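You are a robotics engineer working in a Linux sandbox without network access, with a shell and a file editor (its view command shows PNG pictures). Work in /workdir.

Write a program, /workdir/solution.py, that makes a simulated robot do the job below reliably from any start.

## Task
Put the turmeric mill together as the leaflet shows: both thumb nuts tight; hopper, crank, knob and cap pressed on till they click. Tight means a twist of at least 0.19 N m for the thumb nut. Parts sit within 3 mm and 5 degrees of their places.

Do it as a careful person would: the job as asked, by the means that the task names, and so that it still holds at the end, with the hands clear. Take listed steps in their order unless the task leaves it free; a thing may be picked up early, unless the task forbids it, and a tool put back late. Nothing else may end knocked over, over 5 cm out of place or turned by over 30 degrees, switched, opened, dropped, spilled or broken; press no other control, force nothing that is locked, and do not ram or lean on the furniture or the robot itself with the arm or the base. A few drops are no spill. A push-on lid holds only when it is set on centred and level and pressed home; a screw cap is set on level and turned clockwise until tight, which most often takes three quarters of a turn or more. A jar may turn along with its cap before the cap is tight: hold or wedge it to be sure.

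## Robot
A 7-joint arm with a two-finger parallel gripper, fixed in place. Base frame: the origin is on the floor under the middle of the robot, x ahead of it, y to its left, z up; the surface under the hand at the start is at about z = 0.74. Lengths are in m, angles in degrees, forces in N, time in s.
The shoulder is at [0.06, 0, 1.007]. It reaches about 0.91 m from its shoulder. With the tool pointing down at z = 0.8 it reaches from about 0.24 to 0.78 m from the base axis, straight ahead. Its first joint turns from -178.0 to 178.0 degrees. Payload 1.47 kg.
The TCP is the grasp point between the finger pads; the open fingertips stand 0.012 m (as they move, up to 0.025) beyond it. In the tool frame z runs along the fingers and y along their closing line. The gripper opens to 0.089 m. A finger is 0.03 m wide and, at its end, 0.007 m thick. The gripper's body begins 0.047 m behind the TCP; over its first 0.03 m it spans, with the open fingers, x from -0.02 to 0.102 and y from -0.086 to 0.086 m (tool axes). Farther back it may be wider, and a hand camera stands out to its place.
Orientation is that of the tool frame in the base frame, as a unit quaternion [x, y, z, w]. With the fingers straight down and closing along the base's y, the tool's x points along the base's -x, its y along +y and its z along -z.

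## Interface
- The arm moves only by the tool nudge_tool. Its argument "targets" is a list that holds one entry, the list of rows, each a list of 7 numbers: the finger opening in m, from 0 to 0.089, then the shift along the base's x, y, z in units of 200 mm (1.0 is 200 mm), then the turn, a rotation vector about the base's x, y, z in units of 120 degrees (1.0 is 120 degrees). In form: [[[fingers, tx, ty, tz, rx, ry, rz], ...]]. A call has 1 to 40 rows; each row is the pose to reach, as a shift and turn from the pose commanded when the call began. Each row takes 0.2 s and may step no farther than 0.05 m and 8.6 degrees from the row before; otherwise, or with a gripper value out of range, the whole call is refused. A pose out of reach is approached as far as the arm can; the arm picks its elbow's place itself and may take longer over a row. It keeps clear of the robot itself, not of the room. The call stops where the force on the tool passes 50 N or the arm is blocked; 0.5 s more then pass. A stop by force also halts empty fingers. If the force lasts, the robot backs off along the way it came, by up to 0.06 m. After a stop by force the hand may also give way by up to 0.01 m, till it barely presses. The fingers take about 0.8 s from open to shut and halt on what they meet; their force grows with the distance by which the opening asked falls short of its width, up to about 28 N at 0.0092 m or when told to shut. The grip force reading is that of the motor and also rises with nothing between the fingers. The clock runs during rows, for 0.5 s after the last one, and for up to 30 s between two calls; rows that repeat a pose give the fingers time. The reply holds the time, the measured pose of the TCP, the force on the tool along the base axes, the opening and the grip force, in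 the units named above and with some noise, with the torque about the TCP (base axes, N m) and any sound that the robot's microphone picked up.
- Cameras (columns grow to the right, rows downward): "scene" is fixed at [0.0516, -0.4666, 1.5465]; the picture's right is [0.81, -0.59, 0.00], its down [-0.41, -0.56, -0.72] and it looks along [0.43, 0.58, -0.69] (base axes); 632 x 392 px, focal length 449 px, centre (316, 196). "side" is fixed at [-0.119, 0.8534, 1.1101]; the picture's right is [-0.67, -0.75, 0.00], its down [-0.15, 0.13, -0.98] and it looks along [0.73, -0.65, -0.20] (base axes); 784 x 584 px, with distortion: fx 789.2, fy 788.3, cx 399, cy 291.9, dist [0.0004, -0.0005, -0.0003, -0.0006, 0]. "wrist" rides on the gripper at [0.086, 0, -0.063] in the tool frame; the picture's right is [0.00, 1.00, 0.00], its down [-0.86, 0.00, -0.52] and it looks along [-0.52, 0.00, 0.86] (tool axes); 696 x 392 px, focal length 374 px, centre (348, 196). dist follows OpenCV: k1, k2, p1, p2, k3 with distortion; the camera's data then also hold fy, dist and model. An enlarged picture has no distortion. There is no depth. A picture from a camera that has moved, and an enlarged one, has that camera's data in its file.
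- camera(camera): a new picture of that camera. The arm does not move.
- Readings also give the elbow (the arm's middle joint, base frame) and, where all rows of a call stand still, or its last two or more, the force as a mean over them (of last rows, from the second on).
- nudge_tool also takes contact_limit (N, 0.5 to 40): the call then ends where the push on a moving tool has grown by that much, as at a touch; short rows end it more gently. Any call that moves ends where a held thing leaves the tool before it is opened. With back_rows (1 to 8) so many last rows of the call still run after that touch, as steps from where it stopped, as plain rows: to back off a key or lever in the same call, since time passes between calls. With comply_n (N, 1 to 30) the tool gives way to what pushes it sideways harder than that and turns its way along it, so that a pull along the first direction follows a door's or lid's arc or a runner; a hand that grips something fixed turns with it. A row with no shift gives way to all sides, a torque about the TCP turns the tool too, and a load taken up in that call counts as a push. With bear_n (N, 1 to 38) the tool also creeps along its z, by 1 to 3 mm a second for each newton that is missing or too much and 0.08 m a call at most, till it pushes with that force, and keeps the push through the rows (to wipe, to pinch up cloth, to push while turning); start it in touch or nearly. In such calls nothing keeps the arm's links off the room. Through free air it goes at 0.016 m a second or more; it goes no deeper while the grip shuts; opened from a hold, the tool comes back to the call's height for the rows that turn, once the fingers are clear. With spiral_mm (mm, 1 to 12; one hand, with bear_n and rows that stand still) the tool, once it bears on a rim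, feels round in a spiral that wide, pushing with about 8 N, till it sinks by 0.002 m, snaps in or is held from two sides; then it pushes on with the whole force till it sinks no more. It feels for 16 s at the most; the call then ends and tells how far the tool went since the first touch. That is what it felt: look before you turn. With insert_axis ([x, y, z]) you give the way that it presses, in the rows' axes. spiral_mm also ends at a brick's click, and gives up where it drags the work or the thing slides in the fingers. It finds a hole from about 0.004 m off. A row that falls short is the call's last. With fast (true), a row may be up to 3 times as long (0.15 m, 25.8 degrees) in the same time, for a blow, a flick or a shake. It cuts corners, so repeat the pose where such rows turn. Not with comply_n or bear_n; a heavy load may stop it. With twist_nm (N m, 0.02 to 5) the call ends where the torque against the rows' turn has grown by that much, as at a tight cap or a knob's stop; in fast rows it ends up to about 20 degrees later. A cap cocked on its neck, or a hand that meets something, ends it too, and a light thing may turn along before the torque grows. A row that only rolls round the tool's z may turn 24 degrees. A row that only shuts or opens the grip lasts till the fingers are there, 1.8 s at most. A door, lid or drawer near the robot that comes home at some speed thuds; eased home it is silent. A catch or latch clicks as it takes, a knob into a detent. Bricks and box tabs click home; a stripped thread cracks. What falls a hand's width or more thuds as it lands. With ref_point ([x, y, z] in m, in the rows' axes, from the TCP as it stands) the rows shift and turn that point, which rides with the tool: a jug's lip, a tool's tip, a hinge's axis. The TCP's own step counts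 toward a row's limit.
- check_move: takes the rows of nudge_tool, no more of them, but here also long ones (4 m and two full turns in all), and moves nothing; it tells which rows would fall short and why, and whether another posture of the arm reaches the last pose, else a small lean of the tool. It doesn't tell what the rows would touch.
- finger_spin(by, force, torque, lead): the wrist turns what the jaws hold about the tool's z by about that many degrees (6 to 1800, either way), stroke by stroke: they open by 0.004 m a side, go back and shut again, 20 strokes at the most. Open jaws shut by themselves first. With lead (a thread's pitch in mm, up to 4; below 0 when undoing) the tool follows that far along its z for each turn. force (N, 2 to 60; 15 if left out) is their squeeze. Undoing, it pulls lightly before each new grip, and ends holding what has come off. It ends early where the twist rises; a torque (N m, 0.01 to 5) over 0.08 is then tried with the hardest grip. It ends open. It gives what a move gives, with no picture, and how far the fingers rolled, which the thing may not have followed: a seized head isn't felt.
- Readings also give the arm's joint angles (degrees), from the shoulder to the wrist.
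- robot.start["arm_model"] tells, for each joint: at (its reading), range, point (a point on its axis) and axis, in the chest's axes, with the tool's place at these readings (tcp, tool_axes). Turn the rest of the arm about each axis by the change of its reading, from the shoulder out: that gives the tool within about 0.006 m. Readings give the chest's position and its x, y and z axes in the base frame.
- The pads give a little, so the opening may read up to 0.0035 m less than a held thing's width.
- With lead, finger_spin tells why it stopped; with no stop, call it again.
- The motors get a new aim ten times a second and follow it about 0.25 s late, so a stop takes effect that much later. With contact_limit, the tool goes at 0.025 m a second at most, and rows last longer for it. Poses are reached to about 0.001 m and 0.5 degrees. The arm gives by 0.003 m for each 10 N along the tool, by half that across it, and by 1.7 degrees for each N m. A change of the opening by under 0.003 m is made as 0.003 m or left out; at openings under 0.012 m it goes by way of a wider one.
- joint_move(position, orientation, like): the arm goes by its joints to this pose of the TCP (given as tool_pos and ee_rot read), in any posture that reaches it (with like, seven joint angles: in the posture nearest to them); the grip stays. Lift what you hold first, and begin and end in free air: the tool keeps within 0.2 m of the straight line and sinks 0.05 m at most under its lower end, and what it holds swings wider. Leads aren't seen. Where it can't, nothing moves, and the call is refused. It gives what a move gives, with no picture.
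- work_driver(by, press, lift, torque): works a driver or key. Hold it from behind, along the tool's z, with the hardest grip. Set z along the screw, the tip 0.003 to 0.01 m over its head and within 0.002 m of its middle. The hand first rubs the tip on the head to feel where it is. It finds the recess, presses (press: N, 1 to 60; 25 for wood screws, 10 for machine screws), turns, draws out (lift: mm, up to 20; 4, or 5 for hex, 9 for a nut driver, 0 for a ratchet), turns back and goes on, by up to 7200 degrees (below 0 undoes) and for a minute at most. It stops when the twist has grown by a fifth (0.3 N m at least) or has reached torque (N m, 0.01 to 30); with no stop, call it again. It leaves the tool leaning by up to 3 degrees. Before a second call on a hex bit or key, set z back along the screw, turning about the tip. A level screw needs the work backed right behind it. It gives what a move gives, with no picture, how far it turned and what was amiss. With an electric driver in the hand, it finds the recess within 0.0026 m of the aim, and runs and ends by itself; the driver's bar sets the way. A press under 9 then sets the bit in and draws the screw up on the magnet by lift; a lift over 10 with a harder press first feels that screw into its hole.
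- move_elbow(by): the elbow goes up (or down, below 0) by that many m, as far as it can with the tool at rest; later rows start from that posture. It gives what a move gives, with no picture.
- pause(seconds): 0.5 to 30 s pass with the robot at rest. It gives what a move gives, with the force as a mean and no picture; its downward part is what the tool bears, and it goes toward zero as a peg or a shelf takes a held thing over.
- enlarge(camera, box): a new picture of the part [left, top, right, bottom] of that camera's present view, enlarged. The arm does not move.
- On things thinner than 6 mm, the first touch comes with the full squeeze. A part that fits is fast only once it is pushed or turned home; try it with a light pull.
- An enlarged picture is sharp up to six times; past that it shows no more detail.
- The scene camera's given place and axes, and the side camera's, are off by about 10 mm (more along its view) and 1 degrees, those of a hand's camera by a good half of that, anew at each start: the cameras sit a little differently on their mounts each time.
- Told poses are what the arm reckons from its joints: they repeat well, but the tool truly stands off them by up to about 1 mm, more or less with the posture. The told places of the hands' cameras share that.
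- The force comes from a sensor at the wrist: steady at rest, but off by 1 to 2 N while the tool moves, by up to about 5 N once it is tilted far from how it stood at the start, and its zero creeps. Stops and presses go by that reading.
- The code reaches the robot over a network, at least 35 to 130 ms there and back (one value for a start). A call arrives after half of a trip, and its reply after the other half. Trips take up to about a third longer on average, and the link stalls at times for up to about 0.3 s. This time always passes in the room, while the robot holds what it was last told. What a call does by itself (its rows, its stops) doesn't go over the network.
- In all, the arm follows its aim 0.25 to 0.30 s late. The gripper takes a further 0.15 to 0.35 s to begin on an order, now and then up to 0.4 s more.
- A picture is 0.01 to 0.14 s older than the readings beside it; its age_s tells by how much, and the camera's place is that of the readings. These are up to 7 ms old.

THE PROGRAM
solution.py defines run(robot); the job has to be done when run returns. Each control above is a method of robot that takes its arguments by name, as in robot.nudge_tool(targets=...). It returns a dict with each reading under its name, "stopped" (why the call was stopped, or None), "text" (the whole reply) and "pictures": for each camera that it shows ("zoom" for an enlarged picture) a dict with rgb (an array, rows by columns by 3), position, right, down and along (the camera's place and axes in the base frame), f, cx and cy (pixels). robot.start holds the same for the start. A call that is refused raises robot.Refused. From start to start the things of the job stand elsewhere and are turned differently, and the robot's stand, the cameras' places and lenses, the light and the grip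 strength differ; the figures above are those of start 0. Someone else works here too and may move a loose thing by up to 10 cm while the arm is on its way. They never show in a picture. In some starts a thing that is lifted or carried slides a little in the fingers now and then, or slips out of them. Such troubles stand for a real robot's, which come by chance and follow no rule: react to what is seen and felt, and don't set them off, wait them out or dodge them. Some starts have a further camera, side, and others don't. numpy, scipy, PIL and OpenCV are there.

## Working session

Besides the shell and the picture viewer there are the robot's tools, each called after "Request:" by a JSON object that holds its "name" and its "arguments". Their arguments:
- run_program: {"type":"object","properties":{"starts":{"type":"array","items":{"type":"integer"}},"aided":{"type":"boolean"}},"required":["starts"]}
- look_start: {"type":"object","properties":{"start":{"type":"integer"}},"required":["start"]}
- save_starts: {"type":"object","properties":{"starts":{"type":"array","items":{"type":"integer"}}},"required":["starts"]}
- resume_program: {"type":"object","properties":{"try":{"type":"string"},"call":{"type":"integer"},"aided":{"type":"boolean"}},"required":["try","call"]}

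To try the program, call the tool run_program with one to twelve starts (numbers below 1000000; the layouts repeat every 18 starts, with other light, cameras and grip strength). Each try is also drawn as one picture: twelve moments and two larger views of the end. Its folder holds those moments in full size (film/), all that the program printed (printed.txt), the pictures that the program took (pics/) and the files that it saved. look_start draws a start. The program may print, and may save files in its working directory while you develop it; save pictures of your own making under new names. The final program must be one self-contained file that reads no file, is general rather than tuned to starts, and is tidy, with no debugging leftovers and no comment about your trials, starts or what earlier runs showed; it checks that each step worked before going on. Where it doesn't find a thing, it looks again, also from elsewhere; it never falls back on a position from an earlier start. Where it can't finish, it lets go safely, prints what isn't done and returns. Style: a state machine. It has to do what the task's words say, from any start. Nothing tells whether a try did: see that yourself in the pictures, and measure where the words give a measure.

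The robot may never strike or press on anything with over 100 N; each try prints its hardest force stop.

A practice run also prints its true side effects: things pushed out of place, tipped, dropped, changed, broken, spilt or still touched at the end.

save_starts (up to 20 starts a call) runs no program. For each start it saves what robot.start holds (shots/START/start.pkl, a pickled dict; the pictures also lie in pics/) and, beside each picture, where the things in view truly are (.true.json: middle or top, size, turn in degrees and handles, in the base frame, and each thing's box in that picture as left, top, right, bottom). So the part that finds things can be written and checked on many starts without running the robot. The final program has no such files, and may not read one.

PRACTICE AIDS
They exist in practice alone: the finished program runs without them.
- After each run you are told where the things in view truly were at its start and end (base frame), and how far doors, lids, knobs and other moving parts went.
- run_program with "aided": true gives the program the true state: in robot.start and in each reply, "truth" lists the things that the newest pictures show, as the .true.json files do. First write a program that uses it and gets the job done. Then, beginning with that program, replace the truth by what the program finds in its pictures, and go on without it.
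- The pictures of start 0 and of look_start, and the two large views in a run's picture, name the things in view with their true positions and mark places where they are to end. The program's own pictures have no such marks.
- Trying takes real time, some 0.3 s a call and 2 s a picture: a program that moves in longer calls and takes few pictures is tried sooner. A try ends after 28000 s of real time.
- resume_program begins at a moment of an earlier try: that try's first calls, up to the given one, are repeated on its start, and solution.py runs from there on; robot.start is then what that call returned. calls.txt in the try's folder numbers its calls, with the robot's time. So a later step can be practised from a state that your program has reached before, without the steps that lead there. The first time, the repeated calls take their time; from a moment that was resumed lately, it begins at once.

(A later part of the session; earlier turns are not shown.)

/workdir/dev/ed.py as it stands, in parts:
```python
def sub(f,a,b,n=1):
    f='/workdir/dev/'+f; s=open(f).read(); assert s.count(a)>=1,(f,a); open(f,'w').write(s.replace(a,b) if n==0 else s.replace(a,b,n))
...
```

```bash
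cd /workdir && cat dev/p8_job.py
```

```text
# ---------------------------------------------------------------- the job

@dataclass
class Move:
    """A part, how to take it and where to bring it: to its seat, or to a spot on the table."""
    part: Thing
    grip: Grip
    goal: Pose
    to_seat: bool
    origin: Pose = None
    felt_in: bool = False


class Assembly:
    """The state machine. Each state is a method that returns the next one; a setback leads to recover."""

    MOST_SETBACKS = 8
    MOST_APPROACHES = 24
    TIGHT = 0.3
    HARDEST_PRESS = 42

    def __init__(self, robot):
        self.robot = robot
        self.arm = Arm(robot)
        self.planner = Planner(self.arm)
        self.bench = Bench(self.arm, self.planner)
        self.hand = Hand(self.arm, self.planner, self.bench)
        self.todo = list(JOBS)
        self.move = None
        self.missed = None
        self.trouble = None
        self.tight = False
        self.setbacks = self.approaches = 0

    def run(self):
        state = self.survey
        while state:
            try:
                state = state()
            except (Setback, self.robot.Refused) as trouble:
                self.trouble = str(trouble)
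                self.setbacks += 1
                state = self.recover if self.setbacks <= self.MOST_SETBACKS else self.give_up

    @property
    def job(self):
        return self.todo[0]

    @property
    def clicked(self):
        return "snap" in self.arm.sounds or "click" in self.arm.sounds

    def at_height(self, pose, z):
        """The pose moved straight up or down, till its foot is z mm over the table."""
        return pose.shifted(UP * (self.bench.table_z + z * MM - pose.p[2]))

    def height(self, pose):
        return (pose.p[2] - self.bench.table_z) / MM

    # ------------------------------------------------------------ finding a part

    def survey(self):
        self.bench.survey()
        return self.choose

    def choose(self):
        """Settles what to pick up next."""
        if not self.todo:
            return self.inspect
        self.move = None
        if self.approaches > self.MOST_APPROACHES:
            self.trouble = f"the {self.job.kind.name} could not be brought to its place"
            return self.give_up
        parts = self.bench.loose(self.job.kind)
        if not parts:
            return self.search
        if parts[0].kind in self.bench.fallen and not parts[0].studied and not self.bench.in_holder(parts[0]):
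            return self.study
        if self.job.kind is KNOB and parts[0].tilt < 20 and not self.bench.follow_crank(self.bench.fitted(CRANK)):
            raise Setback("the crank is not to be made out")
        blockers = self.in_lane() if self.job.kind is SCOOP else []
        if blockers:
            self.move = self.move_aside(blockers[0])
        else:
            self.move = self.first_move(parts[0], [parts[0]]) or self.make_room(parts[0])
        if self.move is None:
            self.doubt(parts[0])
            raise Setback(f"there is no way to take the {self.job.kind.name}")
        return self.pick

    def study(self):
        """Makes sure of a part that may have fallen, before the hand comes near it."""
        part = self.bench.loose(self.job.kind)[0]
        self.approaches += 1
        if self.bench.study(part) > 0.42:
            return self.choose
        self.doubt(part)
        return self.search

    def doubt(self, part):
        """Strikes a part off the stock, to be looked for afresh."""
        if part in self.bench.things:
            self.bench.things.remove(part)
        self.bench.mistaken.append(part)
        self.missed = part.kind, part.middle

    def search(self):
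        """Looks for a missing part: where it was last, then all over the table, from two sets of places."""
        bench = self.bench
        kind, point = self.missed or (self.job.kind, None)
        self.missed = None
        seen = []
        for views in bench.searches(point):
            bench.take_stock(views)
            if sum(thing.score > 0.32 for thing in bench.loose(kind)) >= bench.wanted[kind]:
                return self.choose
            bench.fallen.add(kind)
            seen += views
        bench.take_stock(seen, picky=False)
        if not bench.loose(self.job.kind):
            self.setbacks += 3
            raise Setback(f"the {self.job.kind.name} is nowhere to be seen")
        return self.choose

    # ------------------------------------------------------------ planning a move

    def in_lane(self):
        """The parts that lie where the scoop is slid in."""
        lane = Shape(box(-34, 34, -165, 0, 7, 80))
        return [thing for thing in self.bench.things if thing.loose and thing.kind.holds and thing.kind is not SCOOP
                and lane.contains(self.bench.mill.pose.inner(thing.points), 0).any()]

    def move_to_seat(self, part, but):
        """A move that takes a part straight to its seat, or None. The things in but are no obstacles."""
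        job, points = self.job, self.bench.points(*but)
        for grip in self.planner.grips(part, job.kind.holds[:1], job.leans if part.tilt < 20 else ALL_LEANS, points):
            moves = []
            for yaw, lean in itertools.product(job.yaws, grip.leans_for(0)):
                spin = Pose(R=tool_attitude(yaw, lean) @ grip.tool.R.T).yaw
                if job.kind.period and abs(wrap(spin, job.kind.period)) > 3 or job.kind is THUMB_NUT and abs(lean) > 2:
                    continue
                seat = self.bench.seat(job) @ upright(np.zeros(3), spin - wrap(spin, job.kind.period or 1))
                tool = self.at_height(seat, job.release) @ grip.tool
                joints = self.planner.posture(tool, hand_boxes(grip.width + 8 * MM), points, -1 * MM)
                above = self.arm.kinematics.solve(self.at_height(seat, job.entry + 30) @ grip.tool)
                if joints is not None and above is not None:
                    moves.append((abs(joints[6]) + 100 * len(moves) * (yaw == 270), len(moves), Move(part, grip, seat, True)))
            if moves:
                return min(moves)[2]
        return None

    def set_downs(self, part, tilt, but):
        """Yields moves that put a part on a free spot of the table with this tilt (None: as it is)."""
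        points = self.bench.points(*but)
        spots = self.bench.free_spots(part, points)
        leans = ALL_LEANS if part.tilt > 20 else range(0, 51, 10)
        for grip in (self.planner.grips(part, part.kind.holds, leans, points)
                     or self.planner.grips(part, part.kind.holds, (0, 15, 30), points, (-9, 9))):
            taken = tilt_and_yaw(grip.on(part).R)[1]
            yaws = sorted(range(-300, -59, 30), key=lambda yaw: abs(wrap(yaw - taken)))
            for lean, spot, yaw in itertools.product(grip.leans_for(tilt), spots, yaws):
                goal = resting(part.shape, tool_attitude(yaw, lean) @ grip.tool.R.T, spot)
                strain = self.planner.strain(goal @ grip.tool, grip.opening, points, 0.06)
                if strain is not None and strain < 2.5:
                    yield Move(part, grip, goal, False)

    def move_aside(self, part):
        return next(self.set_downs(part, None, [part]), None)

    def move_nearer(self, part, stops, but):
        """The first move of a way to the seat with so many stops on the table, or None."""
        if stops == 0:
            return self.move_to_seat(part, but)
        lower = [tilt for tilt in {0, *part.kind.tilts} if quarter_turns(part.kind, tilt) == part.quarter_turns - 1]
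        found = []
        for tilt in lower + [None] * (part.quarter_turns < stops):
            for move in itertools.islice(self.set_downs(part, tilt, but), 12):
                then = self.move_nearer(part.at(move.goal), stops - 1, but)
                if then:
                    found.append((then.grip.cost - abs(then.grip.lean) / 10, len(found), move))
                    if found[-1][0] < 1.2 or len(found) > 5 or stops > 1:
                        break
            if found:
                return min(found)[2]
        return None

    def first_move(self, part, but):
        """The first move of the way to the seat with the fewest stops, or None."""
        moves = (self.move_nearer(part, part.quarter_turns + more, but) for more in range(3))
        return next(filter(None, moves), None)

    def make_room(self, part):
        """A move that takes away a neighbour which is in the way, or None."""
        near = [thing for thing in self.bench.things if thing.loose and thing.kind.holds and thing is not part]
        near.sort(key=lambda thing: cdist(thing.points[::5], part.points[::5]).min())
        for count, thing in enumerate(near[:3], 1):
            if self.first_move(part, [part, *near[:count]]):
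                return self.move_aside(thing)
        return None

    # ------------------------------------------------------------ moving a part

    def pick(self):
        """Goes over the part, looks again, and takes it if all is as planned."""
        arm, bench, part, grip = self.arm, self.bench, self.move.part, self.move.grip
        self.approaches += 1
        expected, planned = part.pose, grip.on(part)
        rise = hover_height(part, planned)
        arm.set_opening(grip.opening)
        self.planner.travel(planned.shifted(rise * UP), hand_boxes(arm.opening), bench.points())
        bench.take_stock([arm.look()])
        found = bench.nearest(part)
        if found is None or bench.examine(found) < 0.4:
            self.doubt(found or part)
            return self.search
        part = self.move.part = found
        part.pose = part.like(expected)
        if not part.pose.near(expected, 0.015, 12):
            return self.choose
        if self.planner.strain(grip.on(part), grip.opening, bench.points(part), rise - 0.015) is None:
            return self.choose
        self.move.origin = part.pose
        self.hand.take(part, grip)
        arm.sounds = ""
        if not self.move.to_seat:
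            return self.set_down
        return self.slide_in if part.kind is SCOOP else self.lower_in

    def set_down(self):
        """Puts the part in the hand on the table, or the spindle back into its holder."""
        hand, goal, part = self.hand, self.move.goal, self.hand.part
        hand.carry(goal.shifted((0.04 if self.bench.in_holder(part.at(goal)) else 0.015) * UP))
        hand.regard()
        hand.move(goal.shifted(-1.5 * MM * UP), step=0.005, contact_limit=2)
        hand.let_go(0.02 + np.ptp(part.at(goal).points[:, 2]))
        part.pose = goal
        return self.choose

    def vantage(self, higher):
        """Where the part waits over its seat: the nearest place from which it leaves its peg in view."""
        hand, job, mill = self.hand, self.job, self.bench.mill.pose
        top = self.at_height(self.move.goal, job.entry + 5).p
        for rise, aside in ((14, 0), (22, 0), (28, 0), (28, 24)):
            pose = self.at_height(self.move.goal, job.entry + rise + higher).shifted(aside * MM * mill.R[:, 1])
            eye = (hand.grasp.inverse() @ self.arm.hand_camera).p
            if not job.peg or not hand.part.shape.hides(pose.inner([top]), eye)[0]:
                break
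        return pose

    def sight(self):
        """Measures what the part in the hand goes onto. Returns the part's pose for each height on its way in.

        The way leads over the peg where that is seen, and then draws the peg into line.
        """
        bench, job = self.bench, self.job
        view = self.arm.look()
        load = (self.hand.part.shape, self.hand.pose)
        mill, support = fit([view], MILL.shape, bench.mill.pose, (1, 1, 0.5, 0, 0, 0.2), (2, 1.2, 0.7),
                            [*bench.screens([view], bench.mill), load])
        mill = mill if support > 0.4 else bench.mill.pose
        seat = mill @ bench.mill.pose.inverse() @ self.move.goal
        sway = bench.sway(job.peg, self.at_height(seat, job.entry).p, load) if job.peg else np.zeros(3)
        return lambda z: seat.shifted((z - job.seat[2]) * MM * UP + ramp(job.entry - z, 24, 8) * sway)

    def lower_in(self):
        """Lowers the part into its place. Where it catches, the hand looks again, and then feels round as well."""
        hand, job = self.hand, self.job
        for attempt in range(4):
            if attempt:
                hand.move(self.at_height(hand.pose, job.entry + 10), step=0.01)
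            hand.carry(self.vantage(3 * attempt))
            hand.regard(suspicious=attempt > 1)
            way = self.sight()
            hand.move(way(job.entry + 3))
            if self.sink(way, feel=attempt > 0):
                return self.tighten if job.kind is THUMB_NUT else self.release
        raise Setback(f"the {job.kind.name} does not go in")

    def sink(self, way, feel):
        """Pushes the part lightly down its way. Tells whether it got as deep as it should."""
        hand, release = self.hand, self.job.release
        for push in range(2 + feel):
            if push == 2:
                self.arm.stand(3, bear_n=9, spiral_mm=2.5, insert_axis=[0, 0, -1])
                hand.check()
            now = self.height(hand.pose)
            aside = (hand.pose.p - way(now).p) * [1, 1, 0] * (push == 2)
            hand.follow([way(z).shifted(aside) for z in (*np.arange(now - 4, release, -4), release)], contact_limit=6)
            if self.height(hand.pose) < release + 2.5:
                return True
        if self.height(hand.pose) < release + 12:
            hand.regard(suspicious=True)
        return self.height(hand.pose) < release + 2.5

    def slide_in(self):
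        """Slides the scoop between its rails, up to the stop; it feels to both sides for the gap."""
        hand, job = self.hand, self.job
        ahead, right = self.bench.mill.pose.R[:, 1], self.bench.mill.pose.R[:, 0]
        hand.carry(self.move.goal.shifted(-0.076 * ahead + 0.012 * UP))
        hand.regard()
        seat = self.sight()(job.seat[2] + 2)
        for aside in (0, 1, -1, 2, -2, 3, -3, 4, -4):
            hand.move(seat.shifted(-0.075 * ahead + 0.8 * MM * aside * right), step=0.005)
            hand.move(seat.shifted(-0.06 * ahead + 0.8 * MM * aside * right), step=0.003, contact_limit=3)
            if np.dot(seat.p - hand.pose.p, ahead) < 0.065:
                hand.move(seat.shifted(2 * MM * ahead + 0.8 * MM * aside * right), step=0.005, contact_limit=6)
                break
        if np.dot(seat.p - hand.pose.p, ahead) > 2 * MM:
            raise Setback("the scoop does not slide in")
        self.arm.shift(-0.5 * MM * ahead - 2.5 * MM * UP, step=0.002, contact_limit=3)
        return self.release

    def tighten(self):
        """Turns the nut down its thread till it is tight on the bridge."""
        for _ in range(6):
            stopped = self.arm.call("finger_spin", by=1800, force=15, torque=self.TIGHT, lead=1)
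            self.arm.opening = self.arm.width
            if stopped:
                break
        self.tight = "twist" in (stopped or "")
        return self.release

    def release(self):
        hand, job, part = self.hand, self.job, self.hand.part
        tips = lowest(hand_boxes(self.arm.width), self.arm.pose).min()
        hand.let_go(max(self.bench.table_z + (job.entry + 12) * MM - tips, 0.03))
        part.pose, part.loose = self.move.goal, False
        self.move.felt_in = "thud" not in self.arm.sounds
        return self.check

    # ------------------------------------------------------------ checking and pressing

    def check(self):
        """Looks whether the part sits in its place. One that was felt to go in cannot have left the mill."""
        job, part, seat = self.job, self.move.part, self.move.goal
        part.pose = seat
        highest = job.release + 4 if self.move.felt_in else job.entry
        pose = self.bench.measure(part, highest - job.seat[2])
        if pose is None and not self.move.felt_in:
            self.bench.things.remove(part)
            part.loose, self.missed = True, (part.kind, part.middle)
            raise Setback(f"the {job.kind.name} is not on the mill")
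        part.pose = pose or seat
        if job.press and self.clicked:
            return self.tick_off
        if self.seated(part.pose) and (self.tight or job.kind is not THUMB_NUT):
            return self.press if job.press else self.tick_off
        self.setbacks += 1
        self.trouble = f"the {job.kind.name} does not sit right"
        return self.take_again if self.setbacks <= self.MOST_SETBACKS else self.give_up

    def seated(self, pose):
        """Whether a pose is the seat's. A part that is still to be pressed home stands a little higher."""
        offset = self.move.goal.inner(pose.p) / MM
        aside = 2.3 if self.job.kind is SCOOP else 8 if self.job.kind is KNOB else 3
        return math.hypot(*offset[:2]) < aside and offset[2] < (5 if self.job.press else 2.5)

    def take_again(self):
        """Takes hold of the part where it sits on the mill."""
        arm, job, part, grip = self.arm, self.job, self.move.part, self.move.grip
        tool = grip.on(part)
        rise = hover_height(part, tool) if job.kind is SCOOP else (job.entry + 30 - self.height(part.pose)) * MM
        arm.set_opening(grip.width + 8 * MM)
        self.planner.travel(tool.shifted(rise * UP), hand_boxes(arm.opening), self.bench.points())
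        self.hand.grasp_at(part, grip)
        self.move.felt_in = False
        if job.kind is THUMB_NUT:
            return self.tighten
        self.withdraw()
        return self.slide_in if part.kind is SCOOP else self.lower_in

    def withdraw(self):
        """Draws the part in the hand out of the mill, the way it went in."""
        hand, job, seat = self.hand, self.job, self.move.goal
        offset = self.bench.mill.pose.R.T @ (hand.pose.p - seat.p)
        if job.kind is SCOOP:
            if offset[1] > -0.07 and abs(offset[0]) < 0.01 and offset[2] < 0.02:
                hand.move(hand.pose.shifted(MM * UP - (0.076 + offset[1]) * seat.R[:, 1]), step=0.01)
        elif np.linalg.norm(offset[:2]) < 0.02 and self.height(hand.pose) < job.entry + 10:
            hand.move(self.at_height(hand.pose, job.entry + 14), step=0.005, contact_limit=15)

    def press(self):
        """Presses the part home with the fingertips, ever harder till it clicks."""
        arm, part, press, mill = self.arm, self.move.part, self.job.press, self.bench.mill.pose
        top = part.pose.p + press.top * MM * UP - press.front * MM * mill.R[:, 1]
        if press.lean:
            # Leaning fingers push the near rim toward the axis as well, so that the part does not tip.
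            R, way = tool_attitude(mill.yaw - 90, press.lean), -UP
        else:
            # A loaded arm gives outward as well as upward, which this slant makes up for.
            yaw = min((mill.yaw, mill.yaw + 180), key=lambda yaw: abs(wrap(yaw - tilt_and_yaw(arm.aim.R)[1])))
            R, way = tool_attitude(yaw), 0.37 * unit((arm.kinematics.shoulder - top) * [1, 1, 0]) - UP
        arm.set_opening(press.opening * MM)
        tool = Pose(top - tip_length(arm.opening) * R[:, 2], R)
        self.planner.travel(tool.shifted(0.025 * UP), hand_boxes(arm.opening), self.bench.points())
        arm.line(tool.shifted(-MM * UP), step=0.004, contact_limit=3)
        touch = arm.aim
        for depth in range(6, 43, 3):
            stopped = arm.line(touch.shifted(depth * MM * way), step=0.002)
            self.move.felt_in = depth < 9 or arm.force[2] > 3
            if stopped or self.clicked or np.linalg.norm(arm.force) > self.HARDEST_PRESS or not self.move.felt_in:
                break
        arm.line(touch, step=0.006, rest=0)
        arm.line(tool.shifted(0.03 * UP))
        if not self.clicked:
            raise Setback(f"the {part.kind.name} did not click")
        return self.check

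    def tick_off(self):
        self.move.part.pose = self.move.goal
        self.bench.wanted[self.todo.pop(0).kind] -= 1
        self.setbacks = self.approaches = 0
        self.tight, self.planner.failed = False, []
        return self.choose

    def inspect(self):
        """A last look at the two parts that are still free to move: the crank with its knob, and the scoop."""
        bench, self.move = self.bench, None
        knob, scoop = bench.fitted(KNOB), bench.fitted(SCOOP)
        seen = bench.follow_crank(knob)
        swung = abs(heading(bench.mill.pose.inner(knob.pose.p)))
        if seen and swung > 1 and self.approaches < 3:
            self.approaches += 1
            return self.turn_crank
        slid = bench.measure(scoop, 0)
        astray = [name for name, good in (("crank", seen and swung < 2.2),
                                          ("scoop", slid and slid.gap(scoop.pose)[0] < 2.5 * MM)) if not good]
        print(f"Not seen in its place at the end: {', '.join(astray)}." if astray else "The mill is put together.")
        return self.stand_clear

    def stand_clear(self):
        """Draws the hand up and away from the mill."""
        point = self.bench.mill.pose.outer([0, -0.1, 0])
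        with contextlib.suppress(Setback, self.robot.Refused):
            self.bench.stand_off(point, 0.48, [(-180, 15), (-180, 25)])
        return None

    def turn_crank(self):
        """Brings the crank into line by its knob."""
        arm, bench, mill = self.arm, self.bench, self.bench.mill.pose
        knob, crank = bench.fitted(KNOB), bench.fitted(CRANK)
        angle = -heading(mill.inner(knob.pose.p))
        arc = [knob.pose.turned(gone * UP, mill.p).p - knob.pose.p for gone in np.linspace(0, angle, 3 + int(abs(angle) / 3))]
        for grip in self.planner.grips(knob, KNOB.holds, (0,), bench.points(knob))[:1]:
            arm.set_opening(grip.opening)
            self.planner.travel(grip.on(knob).shifted(0.04 * UP), hand_boxes(grip.opening), bench.points())
            self.hand.grasp_at(knob, grip)
            arm.send([arm.aim.shifted(step) for step in [*arc, arc[-1]]], contact_limit=8)
            self.hand.let_go(0.04)
            knob.loose, crank.pose = False, upright(crank.pose.p, mill.yaw)
        return self.inspect

    # ------------------------------------------------------------ when something goes wrong

    def recover(self):
        """Finds the state from which the job goes on."""
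        arm, hand, bench, move = self.arm, self.hand, self.bench, self.move
        if not bench.surveyed:
            return self.survey
        if move:
            bench.fallen.add(move.part.kind)
            move.part.studied = False
        if hand.holds:
            return self.put_back
        lost, hand.part = hand.part, None
        if lost:
            last = arm.pose @ hand.grasp
            arm.set_opening(move.grip.width + 8 * MM)
            if move.to_seat and np.linalg.norm((last.p - move.goal.p)[:2]) < (0.06 if lost.kind is SCOOP else 0.01):
                lost.pose, lost.loose = move.goal, False
                bench.things.append(lost)
            else:
                self.missed = lost.kind, last.p
        arm.shift(0.03 * UP)
        if move and not move.part.loose:
            return self.check
        return self.search if self.missed else self.choose

    def put_back(self):
        """Returns the part in the hand to where it was taken from."""
        move = self.move
        if move.to_seat:
            self.withdraw()
        self.move = Move(move.part, move.grip, move.origin, False, move.origin)
        return self.set_down

    def give_up(self):
        """Puts down what the hand holds, draws it clear and tells what is left."""
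        try:
            if self.hand.holds:
                self.put_back()
                self.set_down()
            self.arm.shift(0.05 * UP)
        except (Setback, self.robot.Refused) as trouble:
            print(f"The hand could not be cleared: {trouble}.")
        left = [job.kind.name for job in self.todo] or ["the last look"]
        print(f"Stopped: {self.trouble}. Not done: {', '.join(left)}.")
        return None


def run(robot):
    Assembly(robot).run()
```

```bash
cd /workdir && cat dev/x_dev.py dev/x_drop.py dev/build.py dev/sm.py dev/lg.sh dev/ed.py
```

```text
import pickle,time,traceback
np.set_printoptions(suppress=True,linewidth=200)
def log(*a):
    s=' '.join(str(np.round(x,2)) if isinstance(x,(np.ndarray,float,np.floating)) else str(x) for x in a); open('log.txt','a').write(s+'\n')
def dump(v): return dict(rgb=v.rgb,position=v.told.p,right=v.told.R[:,0],down=v.told.R[:,1],along=v.told.R[:,2],f=v.f,cx=v.centre[0]+.5,cy=v.centre[1]+.5)
NS=[0]; A=[None]; LAST={}; NCALL=[0]
def snap(name,view,items=()):
    im=(255*(view.rgb/255.)**0.75).astype(np.uint8)
    for sh,pose,*scr in items:
        o=Outline(view,sh,pose,scr[0] if scr else ())
        for u in o.pixels(pose)[0]: cv2.circle(im,(int(round(u[0]*16)),int(round(u[1]*16))),10,(255,0,255),-1,cv2.LINE_AA,4)
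    NS[0]+=1; cv2.imwrite(f's{NS[0]:03d}_{name.replace(" ","_")}.jpg',im[:,:,::-1]); return f's{NS[0]:03d}'
def wrapm(cls,name,after=None,before=None):
    f=getattr(cls,name)
    def g(self,*a,**k):
        c=before(self,*a,**k) if before else None
        r=f(self,*a,**k)
        if after: after(self,r,c,*a,**k)
        return r
    g.__name__=name; setattr(cls,name,g)
def where():
    a=A[0]; p=(a.hand.pose.p if a.hand.part else a.arm.pose.outer([0,0,tip_length(a.arm.width)]))
    return ((a.bench.mill.pose.inner(p) if a.bench.mill else p)/MM).round(1)
def _look(s,v,c,*a,**k):
    LAST['view']=v; NCALL[0]+=1
    LAST.setdefault('views',[]).append((NCALL[0],v.told.p,v.told.R,v.f,v.centre,v.opening))
wrapm(Arm,'look',_look)
def _call(s,r,c,control,aim=None,**k):
    NCALL[0]+=1; x=s.reading; opts={n:v for n,v in k.items() if n in('contact_limit','bear_n','spiral_mm')}
    extra={n:v for n,v in x.items() if n in('heard','fingers rolled')}
    if r or extra or opts or (np.linalg.norm(s.force)>4 and not LAST.get("quiet")): log('   #%d'%NCALL[0],control[:6],*opts.values(),'t',x['time_s'],where(),'F',s.force,'w',round(s.width*1000,1),(r or '')[:60],extra or '')
wrapm(Arm,'call',_call)
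for n in 'survey choose search pick set_down lower_in slide_in tighten release check press tick_off inspect recover give_up take_again put_back turn_crank'.split():
    def _b(s,n=n):
        if n=='recover' or n=='give_up':
            log('!!',n,s.trouble,'#%d'%NCALL[0],s.arm.reading['time_s'],where()); print('!',int(s.arm.reading['time_s']),s.job.kind.name if s.todo else '',s.trouble[:70])
        elif n not in('choose','tick_off','release','check'): log(' ' if n!='pick' else '==',n,s.move.part.kind.name if s.move else '','#%d'%NCALL[0],'t',s.arm.reading['time_s'],*((s.move.part.pose.p.round(3).tolist(),'tilt',round(s.move.part.tilt),'lean',s.move.grip.lean,'cost',s.move.grip.cost,'seat' if s.move.to_seat else s.move.goal.p) if n=='pick' else ()))
        if n in('choose',): savestate(s)
    wrapm(Assembly,n,before=_b)
KINDS={k.name:k for k in [MILL,LEAFLET,HOLDER]+[j.kind for j in JOBS]}
def savestate(s):
    b=s.bench; a=s.arm
    LAST.setdefault('states',{})[NCALL[0]]=dict(things=[(t.kind.name,t.pose.p,t.pose.R,t.score,t.loose) for t in b.things],z=b.table_z,shade=b.table_shade,clutter=b.clutter,fallen=[k.name for k in b.fallen],todo=len(s.todo),mount=(a.mount.p,a.mount.R),offset=np.median(a.offsets,0),aim=(a.aim.p,a.aim.R),opening=a.opening,start={n:s.robot.start[n] for n in('arm_model','chest position')})
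def _cal(s,r,c): log('mount',s.arm.mount.p/MM,turn_vector(s.arm.mount.R),'mill',s.mill.pose.p/MM,s.mill.pose.yaw,s.mill.score)
wrapm(Bench,'calibrate',_cal)
def _stock(s,r,c,views,**k):
    new=[t for t in s.things if t not in c]; gone=[t for t in c if t not in s.things]
    f=lambda T:' '.join(f'{t.kind.name[:9]}({t.middle[0]:.2f},{t.middle[1]:.2f}{",T%d"%round(t.tilt) if t.tilt>20 else ""}){t.score:.2f}' for t in T)
    if new or gone: log('  stock +',f(new),'-',f(gone),snap('stock',views[-1],[(t.shape,t.pose) for t in s.things if t.loose]) if views else '')
wrapm(Bench,'take_stock',_stock,lambda s,v,**k:list(s.things))
wrapm(Bench,'find_clutter',lambda s,r,c,v:log('clutter',len(s.clutter),'near',int((s.clutter[:,1]>-.4).sum()),'leaflet',[(t.pose.p.round(3),round(t.score,2)) for t in s.things if t.kind is LEAFLET]))
wrapm(Bench,'examine',lambda s,r,c,t:log('  found',(t.pose.p-c.p)/MM,turn_vector(t.pose.R@c.R.T).round(1),r,snap(t.kind.name+'_hover',LAST['view'],[(t.shape,t.pose,s.screens([LAST['view']],t))])),lambda s,t:t.pose)
wrapm(Bench,'study',lambda s,r,c,t:log('  study',t.kind.name,'#%d'%NCALL[0],t.middle.round(3).tolist(),'tilt',round(c),'->',round(t.tilt),r,snap(t.kind.name+'_study',LAST['view'],[(t.shape,t.pose,s.screens([LAST['view']],t))])),lambda s,t:t.tilt)
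wrapm(Hand,'regard',lambda s,r,c,**k:log('  inhand',(s.grasp.outer(s.grip.point)-c.outer(s.grip.point))/MM,turn_vector(s.grasp.R@c.R.T).round(1),r,where(),snap(s.part.kind.name+'_hand',LAST['view'],[(s.part.shape,LAST['view'].tool@s.grasp,s.bench.screens([LAST['view']]))])),lambda s,**k:s.grasp)
wrapm(Bench,'locate',lambda s,r,c,t,V,rises:log('  measure',t.kind.name,len(V),s.mill.pose.R.T@(r[0].p-t.pose.p)/MM,turn_vector(r[0].R@t.pose.R.T).round(1),r[1],snap(t.kind.name+'_seat',V[-1],[(t.shape,r[0],s.screens(V,t))])))
wrapm(Bench,'follow_crank',lambda s,r,c,t:log('  follow',t.kind.name,r,s.mill.pose.inner(t.pose.p)/MM,t.pose.yaw-s.mill.pose.yaw,snap('follow',LAST['view'],[(t.shape,t.pose)])))
def _pass(s,r,c,rows,*a):
    LAST['tried']=LAST.get('tried',0)+1
    if r: log('  route',LAST.pop('tried'),len(rows),'z',round((rows[len(rows)//3].p[2]-TABLE_Z)*1000),'cpu',time.process_time()-LAST['t0'])
wrapm(Planner,'passable',_pass); wrapm(Planner,'convey',before=lambda s,*a:LAST.update(t0=time.process_time(),tried=0))
wrapm(Planner,'travel',before=lambda s,g,b,p,load=None:load and log('  HIGH carry',LAST.get('tried')))
_fit=fit
def fit(views,shape,pose,*a,**k):
    r=_fit(views,shape,pose,*a,**k)
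    if LAST.get('sight') is not None and shape is not A[0].hand.part.shape: LAST['sight'].append((views[0],shape,r,a[2]))
    return r
def _sight(s,way,c):
    L=LAST.pop('sight'); L=L[:1]+sorted(L[1:],key=lambda x:np.linalg.norm((x[2][0].p-way(185).p)[:2]))[:1]; log('  sight',s.bench.mill.pose.inner(way(s.job.entry).p)/MM,[round(r[1],2) for _,_,r,_ in L],snap(s.job.kind.name+'_sight',L[-1][0],[(L[-1][1],L[-1][2][0],L[-1][3])]))
wrapm(Assembly,'sight',_sight,lambda s:LAST.update(sight=[]))
RESUME=None
def resumed(robot):
    import base64,zlib
    st=pickle.loads(zlib.decompress(base64.b64decode(RESUME)))
    class R:
        start={**st['start'],**robot.start,**{k:v for k,v in robot.camera(camera='wrist').items() if k=='pictures' or k not in robot.start}}
        def __getattr__(s,n): return getattr(robot,n)
    s=Assembly(R()); b=s.bench; a=s.arm; NCALL[0]=st['call']+1
    b.things=[Thing(KINDS[n],Pose(p,R_),sc,lo) for n,p,R_,sc,lo in st['things']]; b.mill=b.fitted(MILL); b.surveyed=True; b.table_z=st['z']; b.table_shade=st['shade']; b.clutter=st['clutter']
    b.fallen={KINDS[n] for n in st['fallen']}; s.todo=JOBS[len(JOBS)-st['todo']:]; b.wanted=Counter([HOLDER]+[j.kind for j in s.todo])
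    a.mount.p,a.mount.R=st['mount']; a.offsets=[st['offset']]*5; a.aim=Pose(*st['aim']) if st['exact'] else a.pose; a.opening=st['opening'] if st['exact'] else a.width
    s.survey=s.choose; return s
def run(robot):
    A[0]=s=Assembly(robot) if not RESUME else resumed(robot); t=time.process_time()
    try: s.run()
    except Exception: log(traceback.format_exc()); print(traceback.format_exc()[-300:])
    log('END t',s.arm.reading['time_s'],'cpu',time.process_time()-t,'todo',len(s.todo))
    pickle.dump(dict(states=LAST.get('states'),views=LAST.get('views')),open('state.pkl','wb'))

import random
DROP=0.3
_convey=Planner.convey; _send=Arm.send
def convey(s,*a):
    LAST['conv']=True
    try: return _convey(s,*a)
    finally: LAST['conv']=False
Planner.convey=convey
def send(s,poses,**o):
    rnd=LAST.setdefault('rnd',random.Random(int(s.robot.start['pictures']['wrist']['rgb'].sum())))
    if LAST.get('conv') and len(poses)>12 and rnd.random()<DROP and A[0].setbacks<2:
        LAST['conv']=False
        k=rnd.randint(4,min(len(poses)-5,34)); batch=poses[:k+5]; og=s.aim; w=s.width+0.007
        rows=[[s.opening if i<k else min(w,.089),*(p.p-og.p)/.2,*turn_vector(p.R@og.R.T)/120] for i,p in enumerate(batch)]
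        s.call('nudge_tool',batch[-1],targets=[np.array(rows).tolist()]); s.stand(5)
        return 'DROPPED the held thing left'
    return _send(s,poses,**o)
Arm.send=send
_jobs=JOBS
import glob,sys,re,pickle,base64,zlib
def source(extra=()):
    return ''.join(open(f).read() for f in sorted(glob.glob('/workdir/dev/p[0-9]*_*.py'))+list(extra))
if __name__=='__main__':
    a=sys.argv[1:]; tail=''
    if '--resume' in a:   # --resume runs/NNN_startS CALL : state saved at or before that call
        i=a.index('--resume'); d,n=a[i+1],int(a[i+2]); a=a[:i]
        S=pickle.load(open(d+'/state.pkl','rb'))['states']; k=max(k for k in S if k<=n); st=S[k]; print('state of call',k,'todo',st['todo'])
        if 'start' not in st:
            s=pickle.load(open('/workdir/shots/0/start.pkl','rb')); st['start']={n:s[n] for n in('arm_model','chest position')}
        st['call']=n; st['exact']=k==n
        tail='\nRESUME=%r\n'%base64.b64encode(zlib.compress(pickle.dumps(st))).decode()
    open('/workdir/solution.py','w').write(source(a)+tail)
import sys,re,glob,numpy as np
for d in sorted(glob.glob(f'/workdir/runs/{sys.argv[1]}_*'),key=lambda s:int(s.split('start')[-1])):
    L=open(d+'/log.txt').read()
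    F=[np.linalg.norm(np.array(m.split(),float)) for m in re.findall(r'F \[(.*?)\]',L)]
    cur=None; snaps=[]; tw=[]; notes=[]; sights={}
    for l in L.splitlines():
        m=re.match(r'== pick (.*) #',l)
        if m: cur=m[1]
        if 'snap' in l or 'click' in l and 'heard' in l: snaps.append(cur[:3])
        if 'finger' in l and 'twist' in l: tw.append(re.search(r'\[(.*?)\]',l)[1].split()[2])
        if 'sight [' in l: sights[cur]=sights.get(cur,0)+1
        if 'crack' in l or 'thud' in l or 'HIGH' in l or 'take_again' in l or 'turn_crank' in l or 'put_back' in l: notes.append(cur[:6]+':'+re.search('crack|thud|HIGH|take_again|turn_crank|put_back',l)[0])
    print(d.split('_')[-1],'snaps',','.join(snaps),'twist',tw,'maxF',round(max(F)),'picks',L.count('== pick'),'resight',{k:v for k,v in sights.items() if v>1+(k=='thumb nut')},*notes,re.search(r'cpu \S+ todo \d+',L)[0] if 'END' in L else '')
#!/bin/bash
# lg.sh run from_regex nlines : part of a log without the call lines
sed -n "/$2/,\$p" /workdir/runs/$1/log.txt | grep -v '^   #' | head -${3:-30} | cut -c1-200
def sub(f,a,b,n=1):
    f='/workdir/dev/'+f; s=open(f).read(); assert s.count(a)>=1,(f,a); open(f,'w').write(s.replace(a,b) if n==0 else s.replace(a,b,n))
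def cut(f,a,b,new):
    f='/workdir/dev/'+f; s=open(f).read(); i=s.index(a); j=s.index(b,i) if b else len(s); open(f,'w').write(s[:i]+new+s[j:])
P0,P1,P2,P3,P4,P5,P6,P7,P8,X='p0_head.py p1_shapes.py p2_parts.py p3_vision.py p4_arm.py p5_plan.py p6_bench.py p7_hand.py p8_job.py x_dev.py'.split()
```

```bash
cd /workdir && cat dev/t_plan.py dev/par.sh && time dev/par.sh dev/t_plan.py 0 1 2 3 4 5 6 7 8 9 10 11 12 13 14 15 16 17 2>&1 | cut -c1-220
```

```text
# offline: plan every move of a layout with true places, on a kinematic stand-in
exec(open('/workdir/dev/meas.py').read())
import time,json,glob
class Fk:
    class Refused(Exception): pass
    def __init__(s,n): s.start=pickle.load(open(f'/workdir/shots/{n}/start.pkl','rb'))
def setup(n):
    s=Assembly(Fk(n)); b=s.bench; arm=s.arm
    M=pickle.load(open('/workdir/dev/mills.pkl','rb'))
    if n not in M: return None
    b.mill=Thing(MILL,upright(M[n][0],-90),loose=False); b.things=[b.mill,Thing(LEAFLET,Pose(*M[n][1]),loose=False)]+[Thing(KINDS[k],p) for k,p in true_things(n)]
    b.things+=[Thing(HOLDER,t.pose.shifted(-.004*UP)) for t in b.things if t.kind is SPINDLE]
    def goto(p):
        q=arm.kinematics.solve(p); assert q is not None
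        arm.aim=p; arm.reading=dict(arm.reading,stopped=None); arm.reading['joint angles']=q
    ra=s.planner.rows_along
    def rows_along(c,*a): s.cz=c[1][2]; s.z0=c[0][2]; return ra(c,*a)
    s.planner.rows_along=rows_along
    def send(rows,**k): goto(rows[-1]); s.rows=rows
    arm.send=send; arm.swing=lambda g,j:(goto(g),s.notes.append('SWING'))[0]; s.goto=goto
    return s
def play(s,out):
    b=s.bench; k=0
    while s.todo and k<30:
        k+=1; t=time.time(); s.notes=[]
        try: s.choose()
        except Setback as e: out.append('FAIL '+str(e)); return
        m=s.move; t1=time.time(); part=m.part; b.things.remove(part)
        tops=[th.points[:,2].max() for th in b.things if th.loose and th.kind is not SPINDLE]
        try: s.goto(m.grip.on(part).shifted(UP*max(.03,max([.765,*tops])+.012-part.points[:,2].min())))
        except AssertionError: s.notes.append('NOLIFT'); s.goto(part.pose@m.grip.tool)
        g=m.goal.shifted(.015*UP) if not m.to_seat else m.goal.shifted(-.076*b.mill.pose.R[:,1]+.012*UP) if part.kind is SCOOP else s.at_height(m.goal,s.job.entry+14)
        try: s.planner.convey(g@m.grip.tool,hand_boxes(m.grip.width),b.points(),(part.shape,m.grip.tool.inverse()))
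        except Setback as e: s.notes.append(str(e))
        z=round((s.cz-s.z0)*1000)
        if not m.to_seat or z or s.notes or time.time()-t>5 or m.grip.cost>3.2: out.append(f"{part.kind.name[:5]}{'' if m.to_seat else '>T%d'%round(part.at(m.goal).tilt)}(L{m.grip.lean} c{m.grip.cost:.1f} z{z}{' %.0fs'%(t1-t) if t1-t>3 else ''}{' r%.0fs'%(time.time()-t1) if time.time()-t1>3 else ''}){' '.join(s.notes)}")
        part.pose=m.goal; b.things.append(part)
        if m.to_seat: part.loose=False; s.tick_off()
if __name__=='__main__':
    for n in map(int,sys.argv[1:]):
        s=setup(n); out=[]
        if s: play(s,out); print(n,' '.join(out),flush=True)
#!/bin/bash
# par.sh script args... : splits args over 2 processes
s=$1; shift; a=(); b=(); i=0; for x in "$@"; do if ((i++%2)); then b+=($x); else a+=($x); fi; done
export OMP_NUM_THREADS=1 OPENBLAS_NUM_THREADS=1
python3 $s ${a[@]} > /tmp/p1.txt 2>&1 & python3 $s ${b[@]} > /tmp/p2.txt 2>&1; wait; cat /tmp/p1.txt /tmp/p2.txt
Traceback (most recent call last):
  File "/workdir/dev/t_plan.py", line 42, in <module>
    if s: play(s,out); print(n,' '.join(out),flush=True)
          ~~~~^^^^^^^
  File "/workdir/dev/t_plan.py", line 26, in play
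    try: s.choose()
         ~~~~~~~~^^
  File "<string>", line 1797, in choose
  File "<string>", line 1563, in follow_crank
  File "<string>", line 1525, in view_of
  File "<string>", line 975, in look
AttributeError: 'Fk' object has no attribute 'enlarge'
Traceback (most recent call last):
  File "/workdir/dev/t_plan.py", line 42, in <module>
    if s: play(s,out); print(n,' '.join(out),flush=True)
          ~~~~^^^^^^^
  File "/workdir/dev/t_plan.py", line 26, in play
    try: s.choose()
         ~~~~~~~~^^
  File "<string>", line 1797, in choose
  File "<string>", line 1563, in follow_crank
  File "<string>", line 1525, in view_of
  File "<string>", line 975, in look
AttributeError: 'Fk' object has no attribute 'enlarge'
real	0m14.217s
user	0m23.974s
sys	0m0.102s
```

```bash
cd /workdir && python3 - <<'E'
exec(open('/workdir/dev/ed.py').read())
sub('t_plan.py',"    ra=s.planner.rows_along","    b.follow_crank=lambda p:True\n    ra=s.planner.rows_along")
E
time dev/par.sh dev/t_plan.py 0 1 2 3 4 5 6 7 8 9 10 11 12 13 14 15 16 17 2>&1 | cut -c1-220; python3 dev/build.py dev/x_dev.py
```

```text
0 crank>T0(L0 c0.9 z0) hoppe(L10 c1.4 z70) thumb>T0(L20 c4.2 z120)SWING knob>T90(L-15 c2.9 z0 4s) knob>T0(L-35 c6.1 z0) knob(L0 c0.4 z70)
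2 ring (L10 c2.6 z120) auger>T0(L0 c1.8 z0) bush>T0(L0 c0.5 z0) cap>T0(L0 c1.4 z0) scoop>T0(L0 c1.1 z0) crank>T0(L0 c3.4 z0) cap(L0 c0.5 z70) knob>T0(L-35 c4.5 z0)
4 scoop>T0(L0 c0.7 z30)NOLIFT bridg>T0(L40 c4.8 z0) knob>T90(L-10 c3.4 z0 5s) knob>T0(L-35 c4.1 z0) knob(L0 c0.4 z70)
6 bridg>T0(L0 c0.9 z0) auger(L0 c1.1 z70) hoppe>T0(L30 c3.4 z0) bush(L0 c0.4 z120) thumb>T0(L10 c1.4 z0) thumb>T0(L40 c4.5 z0) knob>T0(L-35 c5.9 z0)
8 crank>T0(L0 c0.9 z0) hoppe(L0 c0.4 z30) thumb(L0 c0.5 z70) thumb(L0 c1.2 z70) finen(L0 c0.5 z70) knob>T0(L-35 c4.8 z0)
10 thumb>T0(L20 c2.5 z0) thumb>T0(L10 c1.5 z0) knob>T0(L-35 c7.3 z120 r3s)SWING
12 ring (L10 c1.6 z120) bridg>T0(L0 c0.9 z0) hoppe(L0 c0.6 z70) bush(L0 c0.4 z30) knob>T0(L-35 c4.5 z0)
14 ring (L0 c0.6 z70) knob>T0(L-35 c4.3 z0)
16 ring (L0 c0.9 z70) auger>T0(L0 c0.6 z0) thumb>T0(L20 c2.4 z0) crank>T0(L30 c3.9 z0) knob>T90(L-5 c1.6 z0 4s) knob>T0(L-35 c6.7 z0)
1 bush>T0(L0 c0.9 z0) scoop(L15 c3.3 z0) hoppe(L0 c0.4 z30) thumb>T0(L10 c1.4 z0) knob>T0(L-35 c4.6 z0)
3 ring (L0 c1.0 z120) crank>T0(L40 c7.7 z0) knob>T90(L0 c1.0 z0 4s) knob>T0(L-35 c4.1 z0)
5 ring (L0 c1.0 z70) bush>T0(L0 c0.6 z0) scoop>T0(L0 c0.4 z0) hoppe>T0(L30 c3.5 z0) thumb(L0 c3.9 z0) finen(L0 c1.1 z70) knob>T0(L-35 c4.4 z0)
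7 ring (L0 c0.8 z120) cap>T0(L30 c3.4 z0) knob>T0(L-35 c5.0 z0)
9 crank>T0(L0 c1.1 z0) hoppe(L10 c1.4 z30) bush(L0 c0.4 z70) thumb>T0(L10 c3.9 z30) knob>T0(L-35 c4.9 z0)
11 crank>T0(L0 c1.3 z0) thumb>T0(L10 c1.4 z0) thumb(L0 c0.4 z70) knob>T90(L0 c0.7 z0) knob>T0(L-35 c4.3 z0) knob(L0 c0.4 z70)
13 auger>T0(L0 c1.0 z0) bush(L10 c1.6 z120 r3s) thumb>T0(L10 c2.0 z120)SWING crank(L0 c1.0 z70) knob>T0(L-35 c4.7 z0)
15 thumb>T0(L0 c0.9 z0) hoppe(L10 c1.5 z30) knob>T0(L-35 c4.4 z0)
17 ring (L0 c0.6 z120) auger>T0(L0 c0.6 z0) scoop>T0(L0 c3.4 z70) thumb(L0 c4.0 z0) cap(L20 c4.1 z0) knob>T0(L-35 c4.0 z0)
real	1m40.696s
user	3m8.789s
sys	0m0.208s
```

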